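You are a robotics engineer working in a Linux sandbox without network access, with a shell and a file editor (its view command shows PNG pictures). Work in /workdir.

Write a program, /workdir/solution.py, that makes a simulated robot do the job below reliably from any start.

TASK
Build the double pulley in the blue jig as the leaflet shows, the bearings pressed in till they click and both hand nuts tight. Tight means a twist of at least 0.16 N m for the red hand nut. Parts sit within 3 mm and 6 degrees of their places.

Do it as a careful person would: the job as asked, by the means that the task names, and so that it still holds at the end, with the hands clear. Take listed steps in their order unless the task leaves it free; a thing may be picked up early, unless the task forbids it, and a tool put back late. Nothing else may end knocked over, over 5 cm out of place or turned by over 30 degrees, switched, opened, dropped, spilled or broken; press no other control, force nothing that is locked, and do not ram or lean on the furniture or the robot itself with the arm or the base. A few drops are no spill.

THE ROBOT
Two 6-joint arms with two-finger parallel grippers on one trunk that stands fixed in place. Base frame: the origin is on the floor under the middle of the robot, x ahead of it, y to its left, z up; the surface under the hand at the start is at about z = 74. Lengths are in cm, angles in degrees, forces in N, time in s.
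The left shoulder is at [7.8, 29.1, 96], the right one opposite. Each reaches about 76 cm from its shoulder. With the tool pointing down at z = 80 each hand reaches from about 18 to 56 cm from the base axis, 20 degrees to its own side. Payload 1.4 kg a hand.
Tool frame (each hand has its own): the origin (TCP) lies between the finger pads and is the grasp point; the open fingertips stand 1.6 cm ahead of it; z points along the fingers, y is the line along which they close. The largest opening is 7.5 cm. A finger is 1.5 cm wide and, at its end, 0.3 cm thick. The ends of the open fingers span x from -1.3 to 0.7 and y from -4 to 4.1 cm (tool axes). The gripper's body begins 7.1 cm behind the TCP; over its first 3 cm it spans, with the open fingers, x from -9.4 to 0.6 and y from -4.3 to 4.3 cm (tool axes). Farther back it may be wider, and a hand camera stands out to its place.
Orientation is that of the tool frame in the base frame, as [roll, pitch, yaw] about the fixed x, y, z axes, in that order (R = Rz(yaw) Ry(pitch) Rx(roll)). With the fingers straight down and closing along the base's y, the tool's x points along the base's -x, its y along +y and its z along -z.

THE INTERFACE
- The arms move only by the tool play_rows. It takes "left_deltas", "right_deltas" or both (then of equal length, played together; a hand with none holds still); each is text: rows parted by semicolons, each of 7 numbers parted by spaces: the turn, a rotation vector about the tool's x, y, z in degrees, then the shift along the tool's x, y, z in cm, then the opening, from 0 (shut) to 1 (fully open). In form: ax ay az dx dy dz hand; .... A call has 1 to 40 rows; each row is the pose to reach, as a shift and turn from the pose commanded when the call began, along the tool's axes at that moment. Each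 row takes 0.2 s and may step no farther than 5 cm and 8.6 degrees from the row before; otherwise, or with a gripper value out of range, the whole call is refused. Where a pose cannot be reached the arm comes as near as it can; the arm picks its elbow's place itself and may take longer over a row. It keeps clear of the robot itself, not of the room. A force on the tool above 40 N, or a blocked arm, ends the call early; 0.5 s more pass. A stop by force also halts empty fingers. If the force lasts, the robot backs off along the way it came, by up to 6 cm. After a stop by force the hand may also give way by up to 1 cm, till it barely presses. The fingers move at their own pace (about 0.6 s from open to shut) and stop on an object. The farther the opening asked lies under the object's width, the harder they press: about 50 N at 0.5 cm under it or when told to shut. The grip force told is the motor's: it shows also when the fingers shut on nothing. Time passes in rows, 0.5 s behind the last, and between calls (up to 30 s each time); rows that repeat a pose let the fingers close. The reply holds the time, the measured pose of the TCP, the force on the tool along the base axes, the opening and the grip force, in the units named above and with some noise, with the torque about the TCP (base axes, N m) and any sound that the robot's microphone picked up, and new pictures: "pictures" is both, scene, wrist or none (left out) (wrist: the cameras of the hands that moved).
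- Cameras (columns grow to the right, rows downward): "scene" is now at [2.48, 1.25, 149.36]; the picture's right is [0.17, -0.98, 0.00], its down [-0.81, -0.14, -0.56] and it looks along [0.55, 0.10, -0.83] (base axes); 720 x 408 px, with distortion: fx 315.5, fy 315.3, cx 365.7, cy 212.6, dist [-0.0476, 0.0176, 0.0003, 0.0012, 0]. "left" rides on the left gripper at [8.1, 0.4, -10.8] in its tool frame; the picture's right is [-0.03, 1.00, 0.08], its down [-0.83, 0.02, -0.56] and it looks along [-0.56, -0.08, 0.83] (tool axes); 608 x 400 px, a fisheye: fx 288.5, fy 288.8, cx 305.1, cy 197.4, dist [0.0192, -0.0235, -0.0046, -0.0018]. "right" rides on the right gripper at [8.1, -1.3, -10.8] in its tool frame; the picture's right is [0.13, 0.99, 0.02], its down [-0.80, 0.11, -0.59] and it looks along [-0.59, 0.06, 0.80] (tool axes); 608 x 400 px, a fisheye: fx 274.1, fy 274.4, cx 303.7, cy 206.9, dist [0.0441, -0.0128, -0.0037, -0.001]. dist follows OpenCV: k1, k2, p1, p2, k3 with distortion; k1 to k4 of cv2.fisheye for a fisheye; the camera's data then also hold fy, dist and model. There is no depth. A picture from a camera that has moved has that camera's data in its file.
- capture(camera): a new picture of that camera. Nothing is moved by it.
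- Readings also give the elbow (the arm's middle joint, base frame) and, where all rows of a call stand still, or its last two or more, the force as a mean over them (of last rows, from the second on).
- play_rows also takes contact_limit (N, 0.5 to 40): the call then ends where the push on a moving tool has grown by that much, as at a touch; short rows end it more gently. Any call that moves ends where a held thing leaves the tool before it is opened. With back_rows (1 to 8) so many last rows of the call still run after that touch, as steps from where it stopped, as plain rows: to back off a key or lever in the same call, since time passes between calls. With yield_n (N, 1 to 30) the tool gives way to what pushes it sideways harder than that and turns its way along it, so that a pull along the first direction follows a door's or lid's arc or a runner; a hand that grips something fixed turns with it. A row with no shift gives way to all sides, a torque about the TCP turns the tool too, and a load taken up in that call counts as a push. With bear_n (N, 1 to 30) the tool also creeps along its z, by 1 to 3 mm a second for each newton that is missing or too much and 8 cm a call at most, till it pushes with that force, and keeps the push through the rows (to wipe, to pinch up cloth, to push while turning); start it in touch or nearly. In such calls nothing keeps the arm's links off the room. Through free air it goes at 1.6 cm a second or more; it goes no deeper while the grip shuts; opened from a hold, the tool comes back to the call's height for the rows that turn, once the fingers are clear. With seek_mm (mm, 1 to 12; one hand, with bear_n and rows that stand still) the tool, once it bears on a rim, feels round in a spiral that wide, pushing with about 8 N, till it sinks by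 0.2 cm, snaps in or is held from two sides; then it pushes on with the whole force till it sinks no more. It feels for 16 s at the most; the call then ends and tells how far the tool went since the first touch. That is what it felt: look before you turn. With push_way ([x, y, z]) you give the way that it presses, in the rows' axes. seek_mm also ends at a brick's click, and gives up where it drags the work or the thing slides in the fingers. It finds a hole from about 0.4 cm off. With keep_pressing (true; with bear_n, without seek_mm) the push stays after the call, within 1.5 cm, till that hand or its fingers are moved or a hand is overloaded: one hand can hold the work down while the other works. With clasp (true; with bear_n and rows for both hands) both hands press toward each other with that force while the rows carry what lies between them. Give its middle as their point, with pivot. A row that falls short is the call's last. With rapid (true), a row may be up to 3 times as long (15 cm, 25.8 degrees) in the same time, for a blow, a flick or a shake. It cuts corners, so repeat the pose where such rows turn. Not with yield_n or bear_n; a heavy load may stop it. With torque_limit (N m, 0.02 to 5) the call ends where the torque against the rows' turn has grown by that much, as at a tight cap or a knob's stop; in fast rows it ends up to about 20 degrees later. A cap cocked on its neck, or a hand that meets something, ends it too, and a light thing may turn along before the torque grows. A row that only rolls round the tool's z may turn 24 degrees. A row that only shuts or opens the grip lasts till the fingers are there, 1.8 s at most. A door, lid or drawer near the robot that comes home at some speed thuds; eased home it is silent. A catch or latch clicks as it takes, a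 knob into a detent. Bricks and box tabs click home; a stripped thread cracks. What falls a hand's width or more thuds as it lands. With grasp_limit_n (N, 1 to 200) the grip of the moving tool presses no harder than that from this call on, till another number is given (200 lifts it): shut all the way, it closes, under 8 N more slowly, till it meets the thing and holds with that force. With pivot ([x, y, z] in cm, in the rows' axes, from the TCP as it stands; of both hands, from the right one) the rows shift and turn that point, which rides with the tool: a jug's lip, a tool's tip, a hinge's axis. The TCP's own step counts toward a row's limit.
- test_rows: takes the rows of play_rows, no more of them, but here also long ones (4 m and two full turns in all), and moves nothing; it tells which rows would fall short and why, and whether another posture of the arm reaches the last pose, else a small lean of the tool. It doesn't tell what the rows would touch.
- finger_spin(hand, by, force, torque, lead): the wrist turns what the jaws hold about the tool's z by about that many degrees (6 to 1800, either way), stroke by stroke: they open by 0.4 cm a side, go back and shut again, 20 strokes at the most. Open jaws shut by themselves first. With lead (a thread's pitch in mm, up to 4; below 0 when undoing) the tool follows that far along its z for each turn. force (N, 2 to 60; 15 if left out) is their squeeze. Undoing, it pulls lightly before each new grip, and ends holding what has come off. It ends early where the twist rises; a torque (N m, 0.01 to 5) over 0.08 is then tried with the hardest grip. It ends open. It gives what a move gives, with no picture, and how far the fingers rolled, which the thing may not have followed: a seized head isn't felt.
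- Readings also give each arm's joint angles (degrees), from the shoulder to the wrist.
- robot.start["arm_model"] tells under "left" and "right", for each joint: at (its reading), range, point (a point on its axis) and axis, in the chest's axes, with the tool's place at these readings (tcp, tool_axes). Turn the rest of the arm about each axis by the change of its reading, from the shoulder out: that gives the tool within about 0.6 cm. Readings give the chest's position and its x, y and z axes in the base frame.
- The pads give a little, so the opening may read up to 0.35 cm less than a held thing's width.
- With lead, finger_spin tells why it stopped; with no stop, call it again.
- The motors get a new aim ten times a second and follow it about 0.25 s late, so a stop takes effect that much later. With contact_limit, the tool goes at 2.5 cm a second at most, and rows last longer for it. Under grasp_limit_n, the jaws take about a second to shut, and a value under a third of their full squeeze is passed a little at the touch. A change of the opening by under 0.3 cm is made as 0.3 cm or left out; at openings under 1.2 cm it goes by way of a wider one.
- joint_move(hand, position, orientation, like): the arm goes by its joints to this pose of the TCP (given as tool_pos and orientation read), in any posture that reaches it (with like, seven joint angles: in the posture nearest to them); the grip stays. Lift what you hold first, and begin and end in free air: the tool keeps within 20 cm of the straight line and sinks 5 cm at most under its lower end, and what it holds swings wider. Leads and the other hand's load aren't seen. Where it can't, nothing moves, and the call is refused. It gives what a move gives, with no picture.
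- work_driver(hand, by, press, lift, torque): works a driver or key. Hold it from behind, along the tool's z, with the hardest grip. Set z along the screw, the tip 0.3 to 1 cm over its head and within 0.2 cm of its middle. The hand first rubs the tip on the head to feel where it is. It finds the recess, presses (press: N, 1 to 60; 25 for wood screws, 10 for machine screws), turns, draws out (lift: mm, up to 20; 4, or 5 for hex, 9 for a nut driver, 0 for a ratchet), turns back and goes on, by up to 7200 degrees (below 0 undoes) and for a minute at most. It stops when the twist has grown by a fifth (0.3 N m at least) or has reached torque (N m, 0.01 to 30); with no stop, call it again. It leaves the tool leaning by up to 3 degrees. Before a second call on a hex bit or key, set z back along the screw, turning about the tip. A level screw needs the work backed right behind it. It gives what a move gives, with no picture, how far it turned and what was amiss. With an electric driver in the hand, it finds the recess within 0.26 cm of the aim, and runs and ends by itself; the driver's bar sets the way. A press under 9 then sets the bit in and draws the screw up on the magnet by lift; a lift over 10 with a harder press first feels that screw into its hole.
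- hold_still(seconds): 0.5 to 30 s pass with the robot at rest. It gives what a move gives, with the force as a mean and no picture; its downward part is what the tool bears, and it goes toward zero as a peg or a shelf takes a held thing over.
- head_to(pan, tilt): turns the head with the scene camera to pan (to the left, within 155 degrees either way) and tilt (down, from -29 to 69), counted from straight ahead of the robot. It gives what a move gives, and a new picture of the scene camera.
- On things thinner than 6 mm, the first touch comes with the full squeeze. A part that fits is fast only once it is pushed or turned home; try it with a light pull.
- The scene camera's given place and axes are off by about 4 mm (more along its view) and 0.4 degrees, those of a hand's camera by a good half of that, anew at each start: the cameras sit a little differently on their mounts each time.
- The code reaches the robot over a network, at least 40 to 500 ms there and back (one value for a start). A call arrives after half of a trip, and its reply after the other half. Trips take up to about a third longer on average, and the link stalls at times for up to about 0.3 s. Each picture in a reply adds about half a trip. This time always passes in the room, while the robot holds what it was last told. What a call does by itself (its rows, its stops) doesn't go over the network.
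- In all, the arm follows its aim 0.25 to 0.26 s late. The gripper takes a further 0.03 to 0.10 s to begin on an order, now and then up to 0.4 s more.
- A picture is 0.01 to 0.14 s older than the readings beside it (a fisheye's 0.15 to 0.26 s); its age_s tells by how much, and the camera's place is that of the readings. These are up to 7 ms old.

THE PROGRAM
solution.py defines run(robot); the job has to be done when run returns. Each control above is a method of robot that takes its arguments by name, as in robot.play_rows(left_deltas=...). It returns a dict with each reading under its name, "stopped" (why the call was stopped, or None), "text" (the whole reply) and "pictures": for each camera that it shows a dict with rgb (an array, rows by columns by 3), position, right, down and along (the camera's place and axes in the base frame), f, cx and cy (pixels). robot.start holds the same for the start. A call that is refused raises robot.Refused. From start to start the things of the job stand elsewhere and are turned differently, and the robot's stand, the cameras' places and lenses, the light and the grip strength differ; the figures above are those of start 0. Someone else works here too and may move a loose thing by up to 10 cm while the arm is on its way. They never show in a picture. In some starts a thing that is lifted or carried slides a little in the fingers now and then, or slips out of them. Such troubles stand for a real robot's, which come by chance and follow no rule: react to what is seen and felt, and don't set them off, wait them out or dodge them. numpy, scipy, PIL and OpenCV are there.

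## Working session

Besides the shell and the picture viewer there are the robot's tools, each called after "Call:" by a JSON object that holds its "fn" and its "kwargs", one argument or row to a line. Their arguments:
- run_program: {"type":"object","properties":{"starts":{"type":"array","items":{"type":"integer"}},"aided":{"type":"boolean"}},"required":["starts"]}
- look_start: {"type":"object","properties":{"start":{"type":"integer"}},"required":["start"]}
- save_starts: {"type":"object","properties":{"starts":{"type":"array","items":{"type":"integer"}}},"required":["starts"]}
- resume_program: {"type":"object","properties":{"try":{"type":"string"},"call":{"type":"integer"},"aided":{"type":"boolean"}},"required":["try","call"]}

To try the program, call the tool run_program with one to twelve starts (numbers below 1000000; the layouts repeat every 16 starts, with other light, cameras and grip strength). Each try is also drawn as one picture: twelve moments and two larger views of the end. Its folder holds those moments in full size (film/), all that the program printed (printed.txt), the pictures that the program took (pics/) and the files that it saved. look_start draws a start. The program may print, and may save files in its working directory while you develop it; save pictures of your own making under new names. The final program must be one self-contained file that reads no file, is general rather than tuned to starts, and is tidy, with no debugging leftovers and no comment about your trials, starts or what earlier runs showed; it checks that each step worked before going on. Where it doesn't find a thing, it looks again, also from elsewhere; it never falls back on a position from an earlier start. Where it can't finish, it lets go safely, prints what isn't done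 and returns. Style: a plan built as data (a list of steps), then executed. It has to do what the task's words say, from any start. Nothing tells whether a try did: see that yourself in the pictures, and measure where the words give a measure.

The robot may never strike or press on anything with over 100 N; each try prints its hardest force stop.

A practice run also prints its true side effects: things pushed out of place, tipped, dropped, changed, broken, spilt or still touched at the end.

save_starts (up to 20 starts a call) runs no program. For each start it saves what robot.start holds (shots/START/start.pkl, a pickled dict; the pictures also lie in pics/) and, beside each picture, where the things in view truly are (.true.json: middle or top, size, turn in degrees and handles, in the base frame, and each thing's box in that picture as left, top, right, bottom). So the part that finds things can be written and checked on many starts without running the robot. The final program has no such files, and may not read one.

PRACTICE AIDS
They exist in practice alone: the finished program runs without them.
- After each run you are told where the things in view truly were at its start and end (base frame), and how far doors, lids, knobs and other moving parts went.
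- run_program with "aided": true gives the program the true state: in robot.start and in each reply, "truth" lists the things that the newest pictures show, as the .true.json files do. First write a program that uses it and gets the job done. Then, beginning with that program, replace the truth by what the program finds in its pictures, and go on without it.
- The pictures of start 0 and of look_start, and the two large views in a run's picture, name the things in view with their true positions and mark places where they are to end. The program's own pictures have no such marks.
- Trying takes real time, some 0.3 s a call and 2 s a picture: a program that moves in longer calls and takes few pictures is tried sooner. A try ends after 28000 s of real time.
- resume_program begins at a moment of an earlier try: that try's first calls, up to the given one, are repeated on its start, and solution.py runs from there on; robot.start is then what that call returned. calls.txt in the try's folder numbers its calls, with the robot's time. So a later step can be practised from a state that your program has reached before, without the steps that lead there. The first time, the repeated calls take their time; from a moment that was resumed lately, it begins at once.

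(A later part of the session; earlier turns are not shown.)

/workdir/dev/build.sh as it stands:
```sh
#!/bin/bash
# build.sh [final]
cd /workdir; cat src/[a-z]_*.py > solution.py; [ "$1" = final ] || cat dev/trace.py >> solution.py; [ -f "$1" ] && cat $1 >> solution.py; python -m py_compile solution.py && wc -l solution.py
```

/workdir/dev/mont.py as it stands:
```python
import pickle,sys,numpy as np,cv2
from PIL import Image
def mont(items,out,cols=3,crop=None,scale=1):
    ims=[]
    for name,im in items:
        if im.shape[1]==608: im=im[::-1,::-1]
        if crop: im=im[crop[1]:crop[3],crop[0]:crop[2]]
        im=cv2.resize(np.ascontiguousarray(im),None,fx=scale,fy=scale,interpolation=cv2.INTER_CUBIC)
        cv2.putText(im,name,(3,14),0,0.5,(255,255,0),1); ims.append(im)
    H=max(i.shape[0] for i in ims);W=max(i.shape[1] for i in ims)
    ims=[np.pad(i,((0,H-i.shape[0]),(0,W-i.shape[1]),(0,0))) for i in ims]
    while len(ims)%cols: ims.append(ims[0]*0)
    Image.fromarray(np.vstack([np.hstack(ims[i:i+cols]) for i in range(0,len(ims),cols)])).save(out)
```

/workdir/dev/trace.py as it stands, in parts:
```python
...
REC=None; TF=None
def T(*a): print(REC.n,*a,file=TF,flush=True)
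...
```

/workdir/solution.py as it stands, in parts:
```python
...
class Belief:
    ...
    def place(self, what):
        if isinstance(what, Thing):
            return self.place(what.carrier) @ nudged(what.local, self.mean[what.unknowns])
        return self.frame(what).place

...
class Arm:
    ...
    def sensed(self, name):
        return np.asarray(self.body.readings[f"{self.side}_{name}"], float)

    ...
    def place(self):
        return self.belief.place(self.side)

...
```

Call:
{"fn": "run_program", "kwargs": {
  "starts": [284,285,286,287,288,289,290,291,292,293,294,295]
}}

```text
start 284: the program ran to its end; ended at 2255 s after 784 calls; force stops 0; side effects: none; picture: runs/072_start284/film.png
truly, at the start (base frame, cm): studded side plate middle [32.8, 25.7, 77.0], turned -94.0 degrees; orange cable guard middle [47.6, 13.4, 76.0], turned 122.0 degrees; drilled side plate middle [58.6, -27.5, 75.4], turned 86.0 degrees; brass bush middle [43.9, -32.7, 75.0], turned 140.0 degrees; black pulley wheel middle [53.7, 28.4, 75.1], turned -82.0 degrees; white spacer middle [33.3, 3.0, 74.5], turned -94.0 degrees; brass bush middle [42.9, 3.6, 75.0], turned 142.0 degrees; black pulley wheel middle [64.6, 0.4, 75.1], turned 144.0 degrees; white spacer middle [55.0, -15.3, 74.5], turned 69.0 degrees; ball bearing middle [57.4, 18.0, 74.5], turned -172.0 degrees; red hand nut middle [37.9, -21.9, 75.1], turned -77.0 degrees; ball bearing middle [49.9, -22.2, 74.5], turned -146.0 degrees; red hand nut middle [51.8, 18.2, 75.1], turned -165.0 degrees; plate rest middle [58.3, -27.1, 74.6], turned -105.0 degrees
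truly, at the end (base frame, cm): studded side plate middle [49.2, -3.3, 78.9], turned -89.0 degrees; orange cable guard middle [49.1, -3.3, 78.2], turned 90.0 degrees; drilled side plate middle [49.1, -3.3, 80.4], turned 92.0 degrees; black pulley wheel middle [49.2, -7.6, 78.1], turned -145.0 degrees; black pulley wheel middle [49.0, 1.0, 78.1], turned 148.0 degrees; ball bearing middle [49.0, 1.0, 78.8], turned 154.0 degrees; red hand nut middle [49.4, -7.7, 81.8], turned -41.0 degrees; ball bearing middle [49.2, -7.6, 78.8], turned -126.0 degrees; red hand nut middle [48.9, 1.1, 81.8], turned 145.0 degrees; yellow weight plate middle [33.6, 79.9, 77.7], turned 5.0 degrees; red weight plate middle [33.8, 82.1, 79.6], turned 2.0 degrees; blue weight plate middle [33.7, 86.5, 78.5], turned 2.0 degrees; slotted plate holder middle [33.6, 88.7, 75.3], turned -88.0 degrees
To lay the studded plate in the jig: the left arm was stopped: stopped in row 8 (left hand): the held thing left the tool; the commanded pose is now the measured one.
To put the second bush on: the left arm was stopped: stopped in row 8 (left hand): the held thing left the tool; the commanded pose is now the measured one.
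To press the second bearing in till it clicks: the bearing did not click.
The pulley is built.

start 285: the program ran to its end; ended at 1712 s after 778 calls; force stops 0; side effects: none; picture: runs/072_start285/film.png
truly, at the start (base frame, cm): studded side plate middle [61.2, 44.2, 76.4], turned 137.0 degrees; orange cable guard middle [49.7, 25.5, 75.3], turned 74.0 degrees; drilled side plate middle [64.1, -8.1, 74.5], turned 35.0 degrees; brass bush middle [41.2, 36.3, 74.3], turned -64.0 degrees; black pulley wheel middle [68.6, 25.6, 74.3], turned -165.0 degrees; white spacer middle [44.9, 4.3, 73.7], turned -12.0 degrees; brass bush middle [36.5, 26.2, 74.3], turned 148.0 degrees; black pulley wheel middle [66.5, 10.2, 74.3], turned -104.0 degrees; white spacer middle [49.2, 33.3, 73.7], turned -104.0 degrees; ball bearing middle [46.7, -26.1, 73.7], turned -76.0 degrees; red hand nut middle [41.6, 46.5, 74.4], turned -18.0 degrees; ball bearing middle [33.6, 4.4, 73.7], turned -39.0 degrees; red hand nut middle [44.8, -5.6, 74.4], turned -135.0 degrees
truly, at the end (base frame, cm): studded side plate middle [55.1, 11.7, 78.4], turned 92.0 degrees; orange cable guard middle [55.0, 11.7, 77.6], turned 92.0 degrees; drilled side plate middle [55.0, 11.7, 79.9], turned -88.0 degrees; black pulley wheel middle [54.9, 16.3, 77.5], turned 151.0 degrees; black pulley wheel middle [55.2, 7.1, 77.5], turned -158.0 degrees; red hand nut middle [55.2, 7.0, 81.4], turned -91.0 degrees; red hand nut middle [54.9, 16.2, 81.4], turned -92.0 degrees
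To put the first wheel on: the wheel does not show between the fingers.
The pulley is built.

start 286: the program ran to its end; ended at 1930 s after 718 calls; force stops 0; side effects: none; picture: runs/072_start286/film.png
truly, at the start (base frame, cm): studded side plate middle [48.6, 33.7, 77.6], turned 165.0 degrees; orange cable guard middle [34.5, 22.7, 76.5], turned -18.0 degrees; drilled side plate middle [60.0, -13.3, 75.8], turned 78.0 degrees; brass bush middle [50.9, 16.9, 75.5], turned -48.0 degrees; black pulley wheel middle [56.8, -1.7, 75.5], turned -95.0 degrees; white spacer middle [53.0, 3.8, 74.9], turned 148.0 degrees; brass bush middle [43.6, -42.8, 75.5], turned 158.0 degrees; black pulley wheel middle [51.8, -22.4, 75.5], turned -93.0 degrees; white spacer middle [49.5, -9.9, 74.9], turned -9.0 degrees; ball bearing middle [39.6, 30.6, 74.9], turned -93.0 degrees; red hand nut middle [35.8, -6.2, 75.6], turned 78.0 degrees; ball bearing middle [53.1, -31.9, 74.9], turned 5.0 degrees; red hand nut middle [27.9, 28.3, 75.6], turned -94.0 degrees
truly, at the end (base frame, cm): studded side plate middle [46.5, 2.5, 79.5], turned 102.0 degrees; orange cable guard middle [46.5, 2.4, 78.8], turned -78.0 degrees; drilled side plate middle [46.6, 2.5, 81.0], turned 102.0 degrees; black pulley wheel middle [47.4, -1.9, 78.6], turned -57.0 degrees; black pulley wheel middle [45.6, 6.8, 78.6], turned -31.0 degrees; red hand nut middle [45.5, 6.8, 82.4], turned -136.0 degrees; red hand nut middle [47.4, -1.7, 82.4], turned 80.0 degrees; slotted plate holder middle [14.7, 90.3, 75.7], turned -78.0 degrees
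To put the second bush on: the bush does not show between the fingers.
To press the second bearing in till it clicks: the bearing did not click.
The pulley is built.

start 287: the program ran to its end; ended at 1829 s after 653 calls; force stops 0; side effects: none; picture: runs/072_start287/film.png
truly, at the start (base frame, cm): studded side plate middle [49.1, 34.9, 76.6], turned 102.0 degrees; orange cable guard middle [52.0, -11.4, 75.5], turned 174.0 degrees; drilled side plate middle [63.2, -16.5, 75.0], turned 132.0 degrees; brass bush middle [37.0, 5.4, 74.6], turned 106.0 degrees; black pulley wheel middle [36.2, 39.8, 74.6], turned -69.0 degrees; white spacer middle [43.2, 4.9, 74.1], turned -174.0 degrees; brass bush middle [58.1, -4.6, 74.6], turned -1.0 degrees; black pulley wheel middle [44.2, -22.6, 74.6], turned -109.0 degrees; white spacer middle [53.9, 22.5, 74.1], turned 79.0 degrees; ball bearing middle [39.8, 10.9, 74.1], turned -81.0 degrees; red hand nut middle [28.0, 23.8, 74.7], turned -133.0 degrees; ball bearing middle [34.5, 23.4, 74.1], turned -42.0 degrees; red hand nut middle [38.3, -3.1, 74.7], turned 136.0 degrees; leaflet middle [72.3, 21.3, 87.1], turned -82.0 degrees
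truly, at the end (base frame, cm): studded side plate middle [48.1, 12.5, 78.5], turned 95.0 degrees; orange cable guard middle [48.1, 12.5, 77.8], turned -85.0 degrees; drilled side plate middle [48.1, 12.5, 79.9], turned -85.0 degrees; black pulley wheel middle [47.7, 16.7, 77.6], turned -143.0 degrees; black pulley wheel middle [48.5, 8.2, 77.6], turned -62.0 degrees; red hand nut middle [48.6, 8.2, 81.3], turned -12.0 degrees; red hand nut middle [47.7, 16.6, 81.3], turned -84.0 degrees; yellow weight plate middle [27.4, 92.3, 77.3], turned 6.0 degrees
The pulley is built.

start 288: the program ran to its end; ended at 1966 s after 784 calls; force stops 0; side effects: none; picture: runs/072_start288/film.png
truly, at the start (base frame, cm): studded side plate middle [39.7, 19.4, 77.1], turned 121.0 degrees; orange cable guard middle [48.9, 30.5, 76.0], turned 45.0 degrees; drilled side plate middle [48.9, -11.9, 75.3], turned 107.0 degrees; brass bush middle [32.6, 12.8, 75.0], turned 42.0 degrees; black pulley wheel middle [58.1, 45.3, 75.0], turned -142.0 degrees; white spacer middle [39.5, 31.9, 74.5], turned -131.0 degrees; brass bush middle [34.1, -6.1, 75.0], turned 139.0 degrees; black pulley wheel middle [46.4, -29.7, 75.0], turned 59.0 degrees; white spacer middle [37.9, 37.4, 74.5], turned -98.0 degrees; ball bearing middle [60.1, 14.0, 74.5], turned 78.0 degrees; red hand nut middle [29.6, 36.0, 75.1], turned -111.0 degrees; ball bearing middle [35.6, -15.3, 74.5], turned 2.0 degrees; red hand nut middle [62.7, -7.7, 75.1], turned 166.0 degrees; plate rest middle [48.3, -11.8, 74.5], turned -70.0 degrees
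truly, at the end (base frame, cm): studded side plate middle [51.8, 11.5, 79.1], turned 93.0 degrees; orange cable guard middle [51.8, 11.5, 78.4], turned 93.0 degrees; drilled side plate middle [51.8, 11.6, 80.6], turned 93.0 degrees; black pulley wheel middle [51.6, 16.0, 78.2], turned 149.0 degrees; black pulley wheel middle [52.0, 7.0, 78.2], turned 109.0 degrees; red hand nut middle [51.5, 16.1, 82.1], turned 153.0 degrees; red hand nut middle [52.1, 7.1, 82.1], turned 81.0 degrees
To put the first bearing on: the bearing does not show between the fingers.
The pulley is built.

start 289: the program ran to its end; ended at 1960 s after 882 calls; force stops 0; side effects: none; picture: runs/072_start289/film.png
truly, at the start (base frame, cm): studded side plate middle [68.4, 36.3, 76.5], turned -79.0 degrees; orange cable guard middle [61.0, 4.1, 75.4], turned -94.0 degrees; drilled side plate middle [63.6, -17.7, 74.9], turned 129.0 degrees; brass bush middle [40.8, -10.3, 74.4], turned -8.0 degrees; black pulley wheel middle [37.1, -22.2, 74.5], turned -22.0 degrees; white spacer middle [35.7, -1.6, 73.9], turned 32.0 degrees; brass bush middle [52.2, -15.7, 74.4], turned 50.0 degrees; black pulley wheel middle [51.8, 39.2, 74.5], turned 120.0 degrees; white spacer middle [64.6, -30.4, 73.9], turned 3.0 degrees; ball bearing middle [38.2, 14.8, 73.9], turned -141.0 degrees; red hand nut middle [41.5, 11.4, 74.6], turned -169.0 degrees; ball bearing middle [32.1, 10.3, 73.9], turned -139.0 degrees; red hand nut middle [27.9, 33.8, 74.6], turned -88.0 degrees
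truly, at the end (base frame, cm): studded side plate middle [52.6, 3.8, 78.4], turned -83.0 degrees; orange cable guard middle [52.6, 3.7, 77.7], turned -83.0 degrees; drilled side plate middle [52.7, 3.7, 79.9], turned 98.0 degrees; black pulley wheel middle [52.1, 8.2, 77.5], turned 3.0 degrees; black pulley wheel middle [53.2, -0.7, 77.5], turned 49.0 degrees; ball bearing middle [52.1, 8.2, 78.3], turned -110.0 degrees; red hand nut middle [53.1, -0.6, 81.4], turned 148.0 degrees; ball bearing middle [53.2, -0.7, 78.3], turned -151.0 degrees; red hand nut middle [52.1, 8.0, 81.4], turned -69.0 degrees
To lay the studded plate in the jig: the left arm was stopped: stopped in row 9 (left hand): the held thing left the tool; the commanded pose is now the measured one.
To put the first bush on: the bush does not show between the fingers.
To press the second bearing in till it clicks: the bearing did not click.
To lay the drilled plate on: the fingers shut to 0.0 cm, which does not suit the drilled plate.
The pulley is built.

start 290: the program ran to its end; ended at 2184 s after 858 calls; force stops 0; side effects: none; picture: runs/072_start290/film.png
truly, at the start (base frame, cm): studded side plate middle [44.0, 27.6, 76.7], turned 93.0 degrees; orange cable guard middle [39.5, 16.6, 75.6], turned -167.0 degrees; drilled side plate middle [58.3, -20.5, 74.9], turned -59.0 degrees; brass bush middle [42.1, -29.9, 74.6], turned -147.0 degrees; black pulley wheel middle [38.6, 3.4, 74.6], turned -119.0 degrees; white spacer middle [33.3, -4.6, 74.0], turned -68.0 degrees; brass bush middle [33.7, -25.7, 74.6], turned 105.0 degrees; black pulley wheel middle [35.3, -39.1, 74.6], turned 70.0 degrees; white spacer middle [32.3, -0.3, 74.0], turned 154.0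 degrees; red hand nut middle [31.4, 17.8, 74.7], turned -14.0 degrees; ball bearing middle [58.1, -3.9, 74.0], turned 62.0 degrees; red hand nut middle [41.1, -8.9, 74.7], turned -11.0 degrees; plate rest middle [58.4, -20.2, 74.1], turned -76.0 degrees
truly, at the end (base frame, cm): studded side plate middle [51.4, -0.3, 78.7], turned 86.0 degrees; orange cable guard middle [51.4, -0.3, 77.9], turned -95.0 degrees; drilled side plate middle [51.4, -0.2, 80.2], turned 85.0 degrees; black pulley wheel middle [51.7, 4.2, 77.8], turned -132.0 degrees; black pulley wheel middle [51.0, -4.8, 77.8], turned 148.0 degrees; red hand nut middle [51.2, -4.8, 81.7], turned 10.0 degrees; red hand nut middle [51.7, 4.4, 81.7], turned 83.0 degrees; yellow weight plate middle [44.2, 81.9, 77.2], turned -4.0 degrees; red weight plate middle [44.5, 86.3, 79.1], turned -4.0 degrees
To press the first bearing in till it clicks: the bearing did not click.
The pulley is built.

start 291: the program ran to its end; ended at 1766 s after 797 calls; force stops 0; side effects: none; picture: runs/072_start291/film.png
truly, at the start (base frame, cm): studded side plate middle [65.0, -10.1, 77.8], turned -63.0 degrees; orange cable guard middle [36.4, 13.8, 76.7], turned -152.0 degrees; drilled side plate middle [64.2, -33.1, 76.0], turned 95.0 degrees; brass bush middle [50.3, 13.5, 75.7], turned 149.0 degrees; black pulley wheel middle [53.3, -27.6, 75.7], turned 138.0 degrees; white spacer middle [38.5, 0.4, 75.1], turned -28.0 degrees; brass bush middle [47.0, 8.7, 75.7], turned 109.0 degrees; black pulley wheel middle [49.2, -36.7, 75.7], turned 53.0 degrees; white spacer middle [35.8, -20.0, 75.1], turned -123.0 degrees; ball bearing middle [33.6, 23.0, 75.1], turned -160.0 degrees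; red hand nut middle [46.5, 22.5, 75.8], turned -73.0 degrees; ball bearing middle [44.4, -8.5, 75.1], turned 109.0 degrees; red hand nut middle [39.4, -24.5, 75.8], turned 55.0 degrees
truly, at the end (base frame, cm): studded side plate middle [52.7, -8.5, 79.8], turned -90.0 degrees; orange cable guard middle [52.8, -8.5, 79.0], turned 89.0 degrees; drilled side plate middle [52.8, -8.5, 81.3], turned -90.0 degrees; black pulley wheel middle [52.7, -4.0, 78.9], turned -164.0 degrees; black pulley wheel middle [52.7, -13.1, 78.9], turned 137.0 degrees; ball bearing middle [52.7, -13.1, 79.7], turned -177.0 degrees; red hand nut middle [52.9, -13.1, 82.8], turned -36.0 degrees; ball bearing middle [52.7, -4.0, 79.7], turned 117.0 degrees; red hand nut middle [52.6, -4.0, 82.8], turned -179.0 degrees; yellow weight plate middle [39.3, 72.8, 78.3], turned 1.0 degrees; red weight plate middle [39.3, 77.2, 80.2], turned 1.0 degrees; blue weight plate middle [39.3, 81.6, 79.1], turned 1.0 degrees; slotted plate holder middle [39.2, 83.8, 75.9], turned -89.0 degrees
To put the first bush on: the bush does not show between the fingers.
The pulley is built.

start 292: the program ran to its end; ended at 1600 s after 681 calls; force stops 0; side effects: none; picture: runs/072_start292/film.png
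truly, at the start (base frame, cm): studded side plate middle [57.5, -10.4, 77.8], turned -157.0 degrees; orange cable guard middle [28.6, -48.7, 76.6], turned -94.0 degrees; drilled side plate middle [44.6, -58.3, 76.1], turned 61.0 degrees; brass bush middle [41.5, -26.6, 75.6], turned 88.0 degrees; black pulley wheel middle [70.6, -26.1, 75.7], turned -55.0 degrees; white spacer middle [42.9, -19.9, 75.1], turned -172.0 degrees; brass bush middle [61.2, -49.7, 75.6], turned 160.0 degrees; black pulley wheel middle [35.8, -45.3, 75.7], turned 123.0 degrees; white spacer middle [47.4, -64.3, 75.1], turned 46.0 degrees; ball bearing middle [49.3, 2.1, 75.1], turned -145.0 degrees; red hand nut middle [30.9, -38.1, 75.8], turned -118.0 degrees; ball bearing middle [41.8, -37.3, 75.1], turned -121.0 degrees; red hand nut middle [62.3, -36.2, 75.8], turned -101.0 degrees; plate rest middle [44.2, -58.4, 75.2], turned -99.0 degrees
truly, at the end (base frame, cm): studded side plate middle [50.6, -38.1, 79.7], turned -122.0 degrees; orange cable guard middle [50.5, -38.1, 79.0], turned -123.0 degrees; drilled side plate middle [50.5, -38.0, 81.3], turned -122.0 degrees; brass bush middle [48.2, -41.9, 78.0], turned 38.0 degrees; black pulley wheel middle [48.1, -41.9, 78.8], turned -44.0 degrees; white spacer middle [53.0, -34.2, 80.6], turned 174.0 degrees; black pulley wheel middle [53.0, -34.2, 78.8], turned 178.0 degrees; white spacer middle [48.2, -41.9, 80.6], turned 71.0 degrees; ball bearing middle [53.0, -34.2, 79.6], turned 155.0 degrees; red hand nut middle [52.9, -34.4, 82.7], turned -140.0 degrees; ball bearing middle [48.1, -41.9, 79.6], turned -94.0 degrees; red hand nut middle [48.1, -42.0, 82.7], turned -140.0 degrees; plate rest middle [44.2, -58.4, 75.2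], turned -99.0 degrees
To put the first bush on: the bush does not show between the fingers.
To press the second bearing in till it clicks: the bearing did not click.
The pulley is built.

start 293: the program ran to its end; ended at 2335 s after 951 calls; force stops 0; side effects: none; picture: runs/072_start293/film.png
truly, at the start (base frame, cm): studded side plate middle [59.7, 4.7, 78.0], turned -132.0 degrees; orange cable guard middle [61.9, -22.1, 76.9], turned 30.0 degrees; drilled side plate middle [50.6, -37.9, 76.3], turned 116.0 degrees; brass bush middle [39.0, -15.8, 76.0], turned 114.0 degrees; black pulley wheel middle [43.6, 20.1, 76.0], turned 150.0 degrees; white spacer middle [30.8, -50.0, 75.5], turned -123.0 degrees; brass bush middle [36.2, -0.8, 76.0], turned 19.0 degrees; black pulley wheel middle [31.3, -33.7, 76.0], turned -33.0 degrees; white spacer middle [28.2, -27.8, 75.5], turned 120.0 degrees; ball bearing middle [62.1, -6.2, 75.5], turned 67.0 degrees; red hand nut middle [30.0, -11.6, 76.1], turned 144.0 degrees; ball bearing middle [41.3, -34.9, 75.5], turned 87.0 degrees; red hand nut middle [47.6, -58.6, 76.1], turned 95.0 degrees; plate rest middle [50.9, -38.4, 75.6], turned -75.0 degrees
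truly, at the end (base frame, cm): studded side plate middle [51.3, -17.0, 79.9], turned -101.0 degrees; orange cable guard middle [51.4, -16.9, 79.2], turned 79.0 degrees; drilled side plate middle [51.3, -17.0, 81.3], turned -102.0 degrees; black pulley wheel middle [52.2, -12.7, 79.0], turned 129.0 degrees; white spacer middle [50.5, -21.2, 80.7], turned -61.0 degrees; brass bush middle [52.2, -12.7, 78.2], turned -12.0 degrees; black pulley wheel middle [50.4, -21.2, 79.0], turned 61.0 degrees; white spacer middle [52.1, -12.8, 80.7], turned 87.0 degrees; ball bearing middle [52.2, -12.7, 79.8], turned 94.0 degrees; red hand nut middle [52.3, -12.7, 82.7], turned 35.0 degrees; ball bearing middle [50.4, -21.2, 79.8], turned 129.0 degrees; red hand nut middle [50.4, -21.0, 82.7], turned 107.0 degrees; yellow weight plate middle [54.2, 65.4, 78.7], turned -11.0 degrees; plate rest middle [50.9, -38.4, 75.6], turned -75.0 degrees; red weight plate middle [55.0, 69.7, 80.5], turned -11.0 degrees; blue weight plate middle [55.8, 74.1, 79.5], turned -11.0 degrees
To lay the studded plate in the jig: the right arm was stopped: stopped in row 8 (right hand): the held thing left the tool; the commanded pose is now the measured one.
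To lay the studded plate in the jig: the right arm was stopped: stopped in row 13 (right hand): the held thing left the tool; the commanded pose is now the measured one.
To put the first bush on: the right arm was stopped: stopped in row 12 (right hand): the held thing left the tool; the commanded pose is now the measured one.
The pulley is built.

start 294: the program ran to its end; ended at 1599 s after 659 calls; force stops 0; side effects: none; picture: runs/072_start294/film.png
truly, at the start (base frame, cm): studded side plate middle [54.4, 37.4, 76.4], turned -11.0 degrees; orange cable guard middle [33.5, 27.5, 75.3], turned -29.0 degrees; drilled side plate middle [51.9, -21.8, 74.6], turned -65.0 degrees; brass bush middle [46.6, 24.8, 74.3], turned -55.0 degrees; black pulley wheel middle [37.9, 35.9, 74.3], turned -4.0 degrees; white spacer middle [45.1, 19.1, 73.7], turned 48.0 degrees; brass bush middle [31.6, 13.5, 74.3], turned 45.0 degrees; black pulley wheel middle [39.2, -21.2, 74.3], turned 107.0 degrees; white spacer middle [36.8, -9.8, 73.7], turned -110.0 degrees; ball bearing middle [53.0, 8.4, 73.7], turned -149.0 degrees; red hand nut middle [32.4, -31.1, 74.4], turned -173.0 degrees; ball bearing middle [30.9, 8.7, 73.7], turned -105.0 degrees; red hand nut middle [33.0, 0.2, 74.4], turned 67.0 degrees; plate rest middle [52.2, -22.1, 73.8], turned -92.0 degrees
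truly, at the end (base frame, cm): studded side plate middle [45.6, 4.7, 78.3], turned -90.0 degrees; orange cable guard middle [45.6, 4.8, 77.6], turned -90.0 degrees; drilled side plate middle [45.6, 4.8, 79.9], turned 90.0 degrees; black pulley wheel middle [45.5, 9.2, 77.4], turned -82.0 degrees; black pulley wheel middle [45.6, 0.3, 77.4], turned 163.0 degrees; red hand nut middle [45.7, 0.3, 81.3], turned 36.0 degrees; red hand nut middle [45.5, 9.0, 81.3], turned -108.0 degrees; yellow weight plate middle [31.6, 85.9, 76.9], turned 1.0 degrees; red weight plate middle [31.5, 90.3, 78.8], turned 1.0 degrees
The pulley is built.

start 295: the program ran to its end; ended at 1987 s after 743 calls; force stops 0; side effects: none; picture: runs/072_start295/film.png
truly, at the start (base frame, cm): studded side plate middle [62.7, 10.7, 76.5], turned -59.0 degrees; orange cable guard middle [67.4, 22.1, 75.4], turned 66.0 degrees; drilled side plate middle [56.0, -21.6, 74.6], turned 129.0 degrees; brass bush middle [55.9, 25.9, 74.4], turned 56.0 degrees; black pulley wheel middle [43.3, 30.3, 74.4], turned -55.0 degrees; white spacer middle [51.3, 18.6, 73.8], turned -113.0 degrees; brass bush middle [57.3, -30.6, 74.4], turned 0.0 degrees; black pulley wheel middle [33.5, -8.5, 74.4], turned 180.0 degrees; white spacer middle [45.8, -1.4, 73.8], turned 109.0 degrees; ball bearing middle [38.5, -1.7, 73.8], turned 83.0 degrees; red hand nut middle [43.2, 8.5, 74.5], turned 124.0 degrees; ball bearing middle [63.6, 31.6, 73.8], turned 133.0 degrees; red hand nut middle [33.1, 11.1, 74.5], turned 51.0 degrees
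truly, at the end (base frame, cm): studded side plate middle [52.9, 3.3, 78.4], turned -84.0 degrees; orange cable guard middle [53.0, 3.3, 77.7], turned 95.0 degrees; drilled side plate middle [53.0, 3.3, 79.9], turned -84.0 degrees; black pulley wheel middle [52.4, 7.8, 77.5], turned -107.0 degrees; black pulley wheel middle [53.4, -1.1, 77.5], turned -169.0 degrees; ball bearing middle [52.4, 7.8, 78.3], turned 99.0 degrees; red hand nut middle [52.3, 7.7, 81.4], turned -145.0 degrees; ball bearing middle [53.4, -1.1, 78.3], turned 78.0 degrees; red hand nut middle [53.3, -1.0, 81.4], turned 143.0 degrees; yellow weight plate middle [30.7, 82.8, 77.0], turned 7.0 degrees
The pulley is built.
```

```bash
cd /workdir; ls runs/072_start284 | head; ls runs/072_start284/pics | wc -l; head -c 900 runs/072_start284/calls.txt; grep -c . runs/072_start284/calls.txt; grep -n -i "click\|snap" runs/072_start28[469]/calls.txt | cut -c1-200 | head
```

```text
calls.txt
film
film.png
pics
printed.txt
solution.py
500
1 3.2 s play_rows
2 7.5 s play_rows
3 11.0 s play_rows
4 12.7 s head_to
5 13.3 s capture
6 25.7 s play_rows
7 26.1 s capture
8 32.4 s play_rows
9 32.9 s capture
10 39.6 s play_rows
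11 45.3 s play_rows
12 45.7 s capture
13 51.3 s play_rows
14 51.7 s capture
15 58.1 s play_rows
16 59.6 s head_to
17 60.2 s capture
18 67.7 s play_rows
19 68.1 s capture
20 76.9 s play_rows
21 77.4 s capture
22 80.7 s play_rows
23 81.2 s capture
24 85.3 s play_rows
25 85.8 s capture
26 88.4 s play_rows
27 88.8 s capture
28 91.2 s play_rows
29 91.6 s capture
30 95.0 s play_rows
31 95.4 s capture
32 99.2 s play_rows
33 100.8 s play_rows
34 101.9 s joint_move
35 104.3 s play_rows
36 104.7 s capture
37 109.3 s play_rows
38 111.3 s play_rows
39 111.7 s capture
40 116.1 s play_rows
41 118.1 s play_rows
42 118.5 s capture
43 125.3 s play_rows
44 127.2 s play_rows
45 127.6 s capture
46 146.6 s play_rows
47 147.0 s cap784
```

View /workdir/runs/072_start293/film.png

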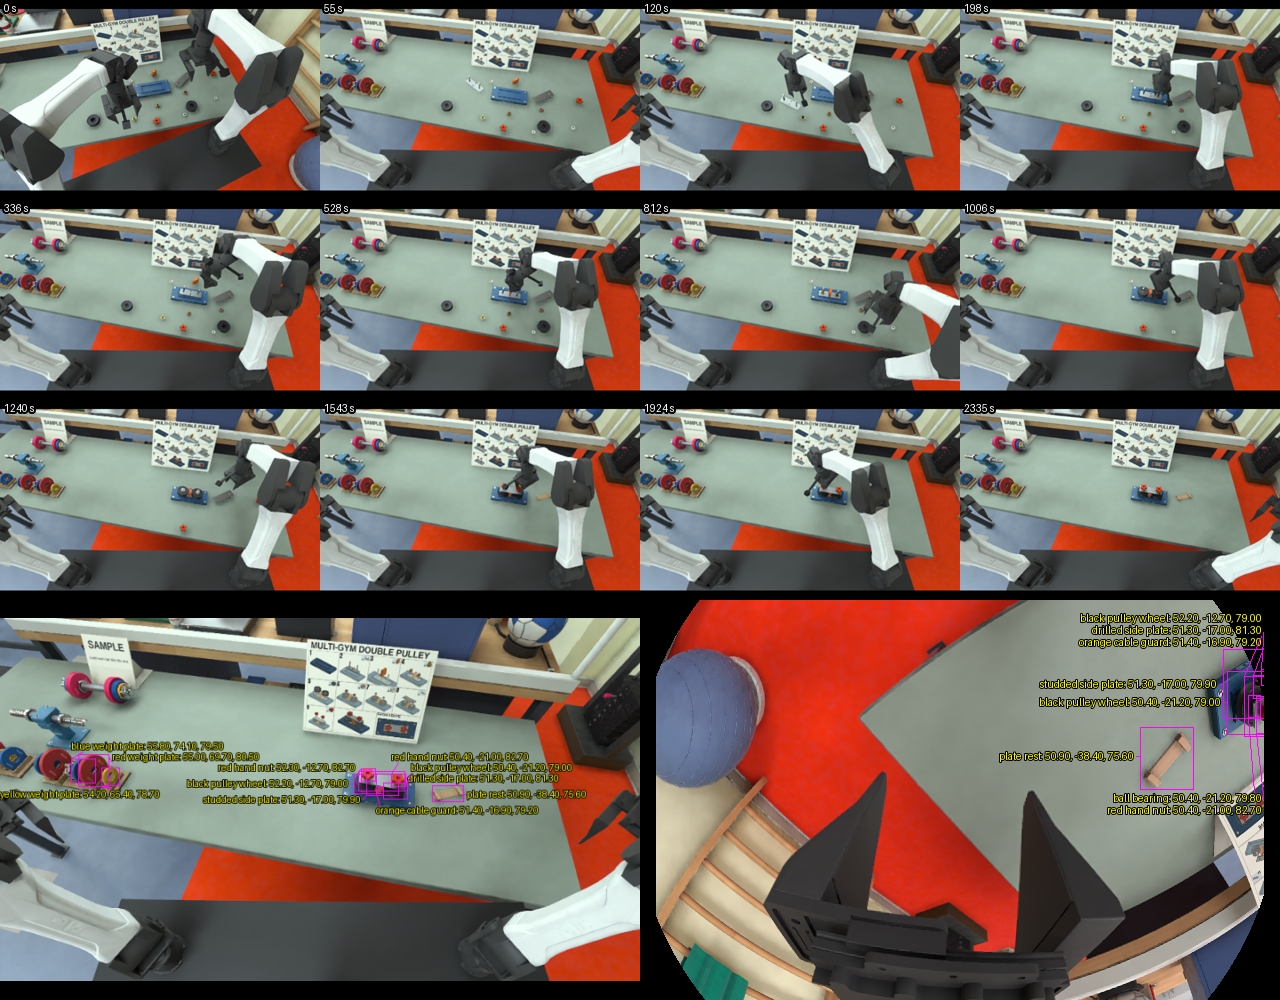

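```bash
cd /workdir && cat dev/p_press.py; for r in 038 040 047 055 062 064 066 067 072; do echo -n "$r: "; grep -l "did not click" runs/${r}_*/printed.txt 2>/dev/null | sed 's/.*start//; s/\/.*//' | tr '\n' ' '; echo; done; grep -h "  push" runs/06[24]_*/trace.txt | awk '{print $3,$4}' | sort | uniq -c; cat dev/fm.py
```

```text
_bp=build_plan
def build_plan(): return _bp()[:12]
038: 200 
040: 215 
047: 
055: 
062: 253 258 
064: 260 268 
066: 
067: 275 277 
072: 284 286 289 290 292 
      6 24 False
     21 24 True
      2 26 False
      2 26 True
      1 28 True
     28 8 False
import sys,glob,numpy as np
from PIL import Image
from mont import mont
run,a,b=sys.argv[1],int(sys.argv[2]),int(sys.argv[3]); step=int(sys.argv[4]) if len(sys.argv)>4 else 1
fs=[f for f in sorted(glob.glob(f'/workdir/runs/{run}/pics/*.png')) if a<=int(f.split('/')[-1][:3])<=b][::step]
mont([(f.split('/')[-1],np.array(Image.open(f).convert('RGB'))) for f in fs],'v0.png',cols=5,crop=(150,60,450,320))
```

```bash
cd /workdir && cp solution.py dev/final_072.py && cat > dev/p_press.py <<'EOF'

_bp=build_plan
def build_plan(): return _bp()[:12]
_pa=Arm.play_angles
def _play(a,path,**k):
    r=_pa(a,path,**k)
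    if sys._getframe(1).f_code.co_name=='push':
        tr=REC.log[-1][2].get('truth',[]); p=a.place[:3,3]
        near=lambda n:min([u for u in tr if u['name']==n],key=lambda u:np.linalg.norm(p-u['centre']),default={})
        T('     F',a.sensed('wrist_force'),'z',a.sensed('tool_pos')[2],'bear',near('ball bearing').get('centre'),near('ball bearing').get('tilt'),'wheel',near('black pulley wheel').get('centre'),near('black pulley wheel').get('tilt'))
    return r
Arm.play_angles=_play
EOF
dev/build.sh dev/p_press.py
```

```text
2454 solution.py
```

Call:
{"fn": "run_program", "kwargs": {
  "starts": [286,290,292,289],
  "aided": true
}}

```text
start 286: the program ran to its end; ended at 659 s after 300 calls; force stops 0; side effects: none; picture: runs/073_start286/film.png
truly, at the start (base frame, cm): studded side plate middle [48.6, 33.7, 77.6], turned 165.0 degrees; orange cable guard middle [34.5, 22.7, 76.5], turned -18.0 degrees; drilled side plate middle [60.0, -13.3, 75.8], turned 78.0 degrees; brass bush middle [50.9, 16.9, 75.5], turned -48.0 degrees; black pulley wheel middle [56.8, -1.7, 75.5], turned -95.0 degrees; white spacer middle [53.0, 3.8, 74.9], turned 148.0 degrees; brass bush middle [43.6, -42.8, 75.5], turned 158.0 degrees; black pulley wheel middle [51.8, -22.4, 75.5], turned -93.0 degrees; white spacer middle [49.5, -9.9, 74.9], turned -9.0 degrees; ball bearing middle [39.6, 30.6, 74.9], turned -93.0 degrees; red hand nut middle [35.8, -6.2, 75.6], turned 78.0 degrees; ball bearing middle [53.1, -31.9, 74.9], turned 5.0 degrees; red hand nut middle [27.9, 28.3, 75.6], turned -94.0 degrees
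truly, at the end (base frame, cm): studded side plate middle [46.5, 2.5, 79.5], turned 103.0 degrees; orange cable guard middle [46.5, 2.5, 78.8], turned -77.0 degrees; drilled side plate middle [60.0, -13.3, 75.8], turned 78.0 degrees; black pulley wheel middle [47.6, -1.8, 78.6], turned -61.0 degrees; white spacer middle [42.4, 20.6, 74.9], turned 143.0 degrees; black pulley wheel middle [45.6, 6.8, 78.6], turned -31.0 degrees; white spacer middle [49.5, -9.9, 74.9], turned -9.0 degrees; ball bearing middle [45.6, 6.8, 79.4], turned -124.0 degrees; red hand nut middle [35.8, -6.2, 75.6], turned 78.0 degrees; ball bearing middle [47.6, -1.8, 79.4], turned 59.0 degrees; red hand nut middle [27.9, 28.3, 75.6], turned -94.0 degrees; plate rest middle [60.0, -13.9, 75.0], turned -100.0 degrees; leaflet middle [76.5, 6.1, 87.4], turned -79.0 degrees
The pulley is built.

start 290: the program ran to its end; ended at 629 s after 291 calls; force stops 0; side effects: none; picture: runs/073_start290/film.png
truly, at the start (base frame, cm): studded side plate middle [44.0, 27.6, 76.7], turned 93.0 degrees; orange cable guard middle [39.5, 16.6, 75.6], turned -167.0 degrees; drilled side plate middle [58.3, -20.5, 74.9], turned -59.0 degrees; brass bush middle [42.1, -29.9, 74.6], turned -147.0 degrees; black pulley wheel middle [38.6, 3.4, 74.6], turned -119.0 degrees; white spacer middle [33.3, -4.6, 74.0], turned -68.0 degrees; brass bush middle [33.7, -25.7, 74.6], turned 105.0 degrees; black pulley wheel middle [35.3, -39.1, 74.6], turned 70.0 degrees; white spacer middle [32.3, -0.3, 74.0], turned 154.0 degrees; red hand nut middle [31.4, 17.8, 74.7], turned -14.0 degrees; ball bearing middle [58.1, -3.9, 74.0], turned 62.0 degrees; red hand nut middle [41.1, -8.9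, 74.7], turned -11.0 degrees; plate rest middle [58.4, -20.2, 74.1], turned -76.0 degrees
truly, at the end (base frame, cm): studded side plate middle [51.3, -0.2, 78.7], turned 86.0 degrees; orange cable guard middle [51.4, -0.2, 77.9], turned -94.0 degrees; drilled side plate middle [58.3, -20.5, 74.9], turned -59.0 degrees; black pulley wheel middle [51.6, 4.3, 77.8], turned -127.0 degrees; white spacer middle [33.3, -4.6, 74.0], turned -68.0 degrees; black pulley wheel middle [51.0, -4.8, 77.8], turned 138.0 degrees; white spacer middle [32.3, -0.3, 74.0], turned 154.0 degrees; ball bearing middle [51.0, -4.8, 78.6], turned -40.0 degrees; red hand nut middle [31.4, 17.8, 74.7], turned -14.0 degrees; ball bearing middle [51.6, 4.3, 78.6], turned 114.0 degrees; red hand nut middle [41.1, -8.9, 74.7], turned -11.0 degrees; plate rest middle [58.4, -20.2, 74.1], turned -76.0 degrees; leaflet middle [81.9, -2.1, 87.1], turned -91.0 degrees
The pulley is built.

start 292: the program ran to its end; ended at 526 s after 293 calls; force stops 0; side effects: none; picture: runs/073_start292/film.png
truly, at the start (base frame, cm): studded side plate middle [57.5, -10.4, 77.8], turned -157.0 degrees; orange cable guard middle [28.6, -48.7, 76.6], turned -94.0 degrees; drilled side plate middle [44.6, -58.3, 76.1], turned 61.0 degrees; brass bush middle [41.5, -26.6, 75.6], turned 88.0 degrees; black pulley wheel middle [70.6, -26.1, 75.7], turned -55.0 degrees; white spacer middle [42.9, -19.9, 75.1], turned -172.0 degrees; brass bush middle [61.2, -49.7, 75.6], turned 160.0 degrees; black pulley wheel middle [35.8, -45.3, 75.7], turned 123.0 degrees; white spacer middle [47.4, -64.3, 75.1], turned 46.0 degrees; ball bearing middle [49.3, 2.1, 75.1], turned -145.0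 degrees; red hand nut middle [30.9, -38.1, 75.8], turned -118.0 degrees; ball bearing middle [41.8, -37.3, 75.1], turned -121.0 degrees; red hand nut middle [62.3, -36.2, 75.8], turned -101.0 degrees; plate rest middle [44.2, -58.4, 75.2], turned -99.0 degrees
truly, at the end (base frame, cm): studded side plate middle [50.5, -38.1, 79.7], turned -122.0 degrees; orange cable guard middle [50.6, -38.1, 79.0], turned -122.0 degrees; drilled side plate middle [44.6, -58.3, 76.1], turned 61.0 degrees; brass bush middle [52.9, -34.2, 78.0], turned 82.0 degrees; black pulley wheel middle [48.2, -41.9, 78.8], turned -30.0 degrees; white spacer middle [42.9, -19.9, 75.1], turned -172.0 degrees; brass bush middle [48.2, -42.0, 78.0], turned 150.0 degrees; black pulley wheel middle [52.9, -34.2, 78.8], turned 160.0 degrees; white spacer middle [47.4, -64.3, 75.1], turned 46.0 degrees; ball bearing middle [48.2, -41.9, 79.6], turned 163.0 degrees; red hand nut middle [30.9, -38.1, 75.8], turned -118.0 degrees; ball bearing middle [52.9, -34.2, 79.6], turned -123.0 degrees; red hand nut middle [62.3, -36.2, 75.8], turned -101.0 degrees; plate rest middle [44.2, -58.4, 75.2], turned -99.0 degrees; leaflet middle [73.5, -60.1, 88.7], turned -124.0 degrees
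The pulley is built.

start 289: the program ran to its end; ended at 618 s after 312 calls; force stops 0; side effects: none; picture: runs/073_start289/film.png
truly, at the start (base frame, cm): studded side plate middle [62.1, 29.3, 76.6], turned -32.0 degrees; orange cable guard middle [60.9, 4.2, 75.5], turned -94.0 degrees; drilled side plate middle [63.3, -17.8, 74.8], turned 129.0 degrees; brass bush middle [33.2, 9.4, 74.5], turned 15.0 degrees; black pulley wheel middle [32.2, 37.1, 74.5], turned -23.0 degrees; white spacer middle [38.1, -16.7, 73.9], turned 60.0 degrees; brass bush middle [51.1, -25.6, 74.5], turned 52.0 degrees; black pulley wheel middle [38.6, -31.2, 74.5], turned 108.0 degrees; white spacer middle [56.6, -37.0, 73.9], turned 55.0 degrees; ball bearing middle [32.5, 16.4, 73.9], turned -147.0 degrees; red hand nut middle [51.4, 33.2, 74.6], turned 167.0 degrees; ball bearing middle [48.7, 21.6, 73.9], turned -105.0 degrees; red hand nut middle [38.7, -1.9, 74.6], turned -107.0 degrees
truly, at the end (base frame, cm): studded side plate middle [52.6, 3.6, 78.6], turned -82.0 degrees; orange cable guard middle [52.6, 3.7, 77.9], turned -82.0 degrees; drilled side plate middle [63.3, -17.8, 74.8], turned 129.0 degrees; black pulley wheel middle [52.0, 8.2, 77.7], turned -121.0 degrees; white spacer middle [38.1, -16.7, 73.9], turned 60.0 degrees; black pulley wheel middle [53.3, -0.9, 77.7], turned 166.0 degrees; ball bearing middle [53.3, -0.9, 78.5], turned -159.0 degrees; red hand nut middle [51.4, 33.2, 74.6], turned 167.0 degrees; ball bearing middle [52.0, 8.2, 78.5], turned -117.0 degrees; red hand nut middle [38.7, -1.9, 74.6], turned -107.0 degrees; plate rest middle [63.0, -18.1, 74.0], turned -68.0 degrees; leaflet middle [79.6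, 2.4, 86.7], turned -89.0 degrees
The pulley is built.
```

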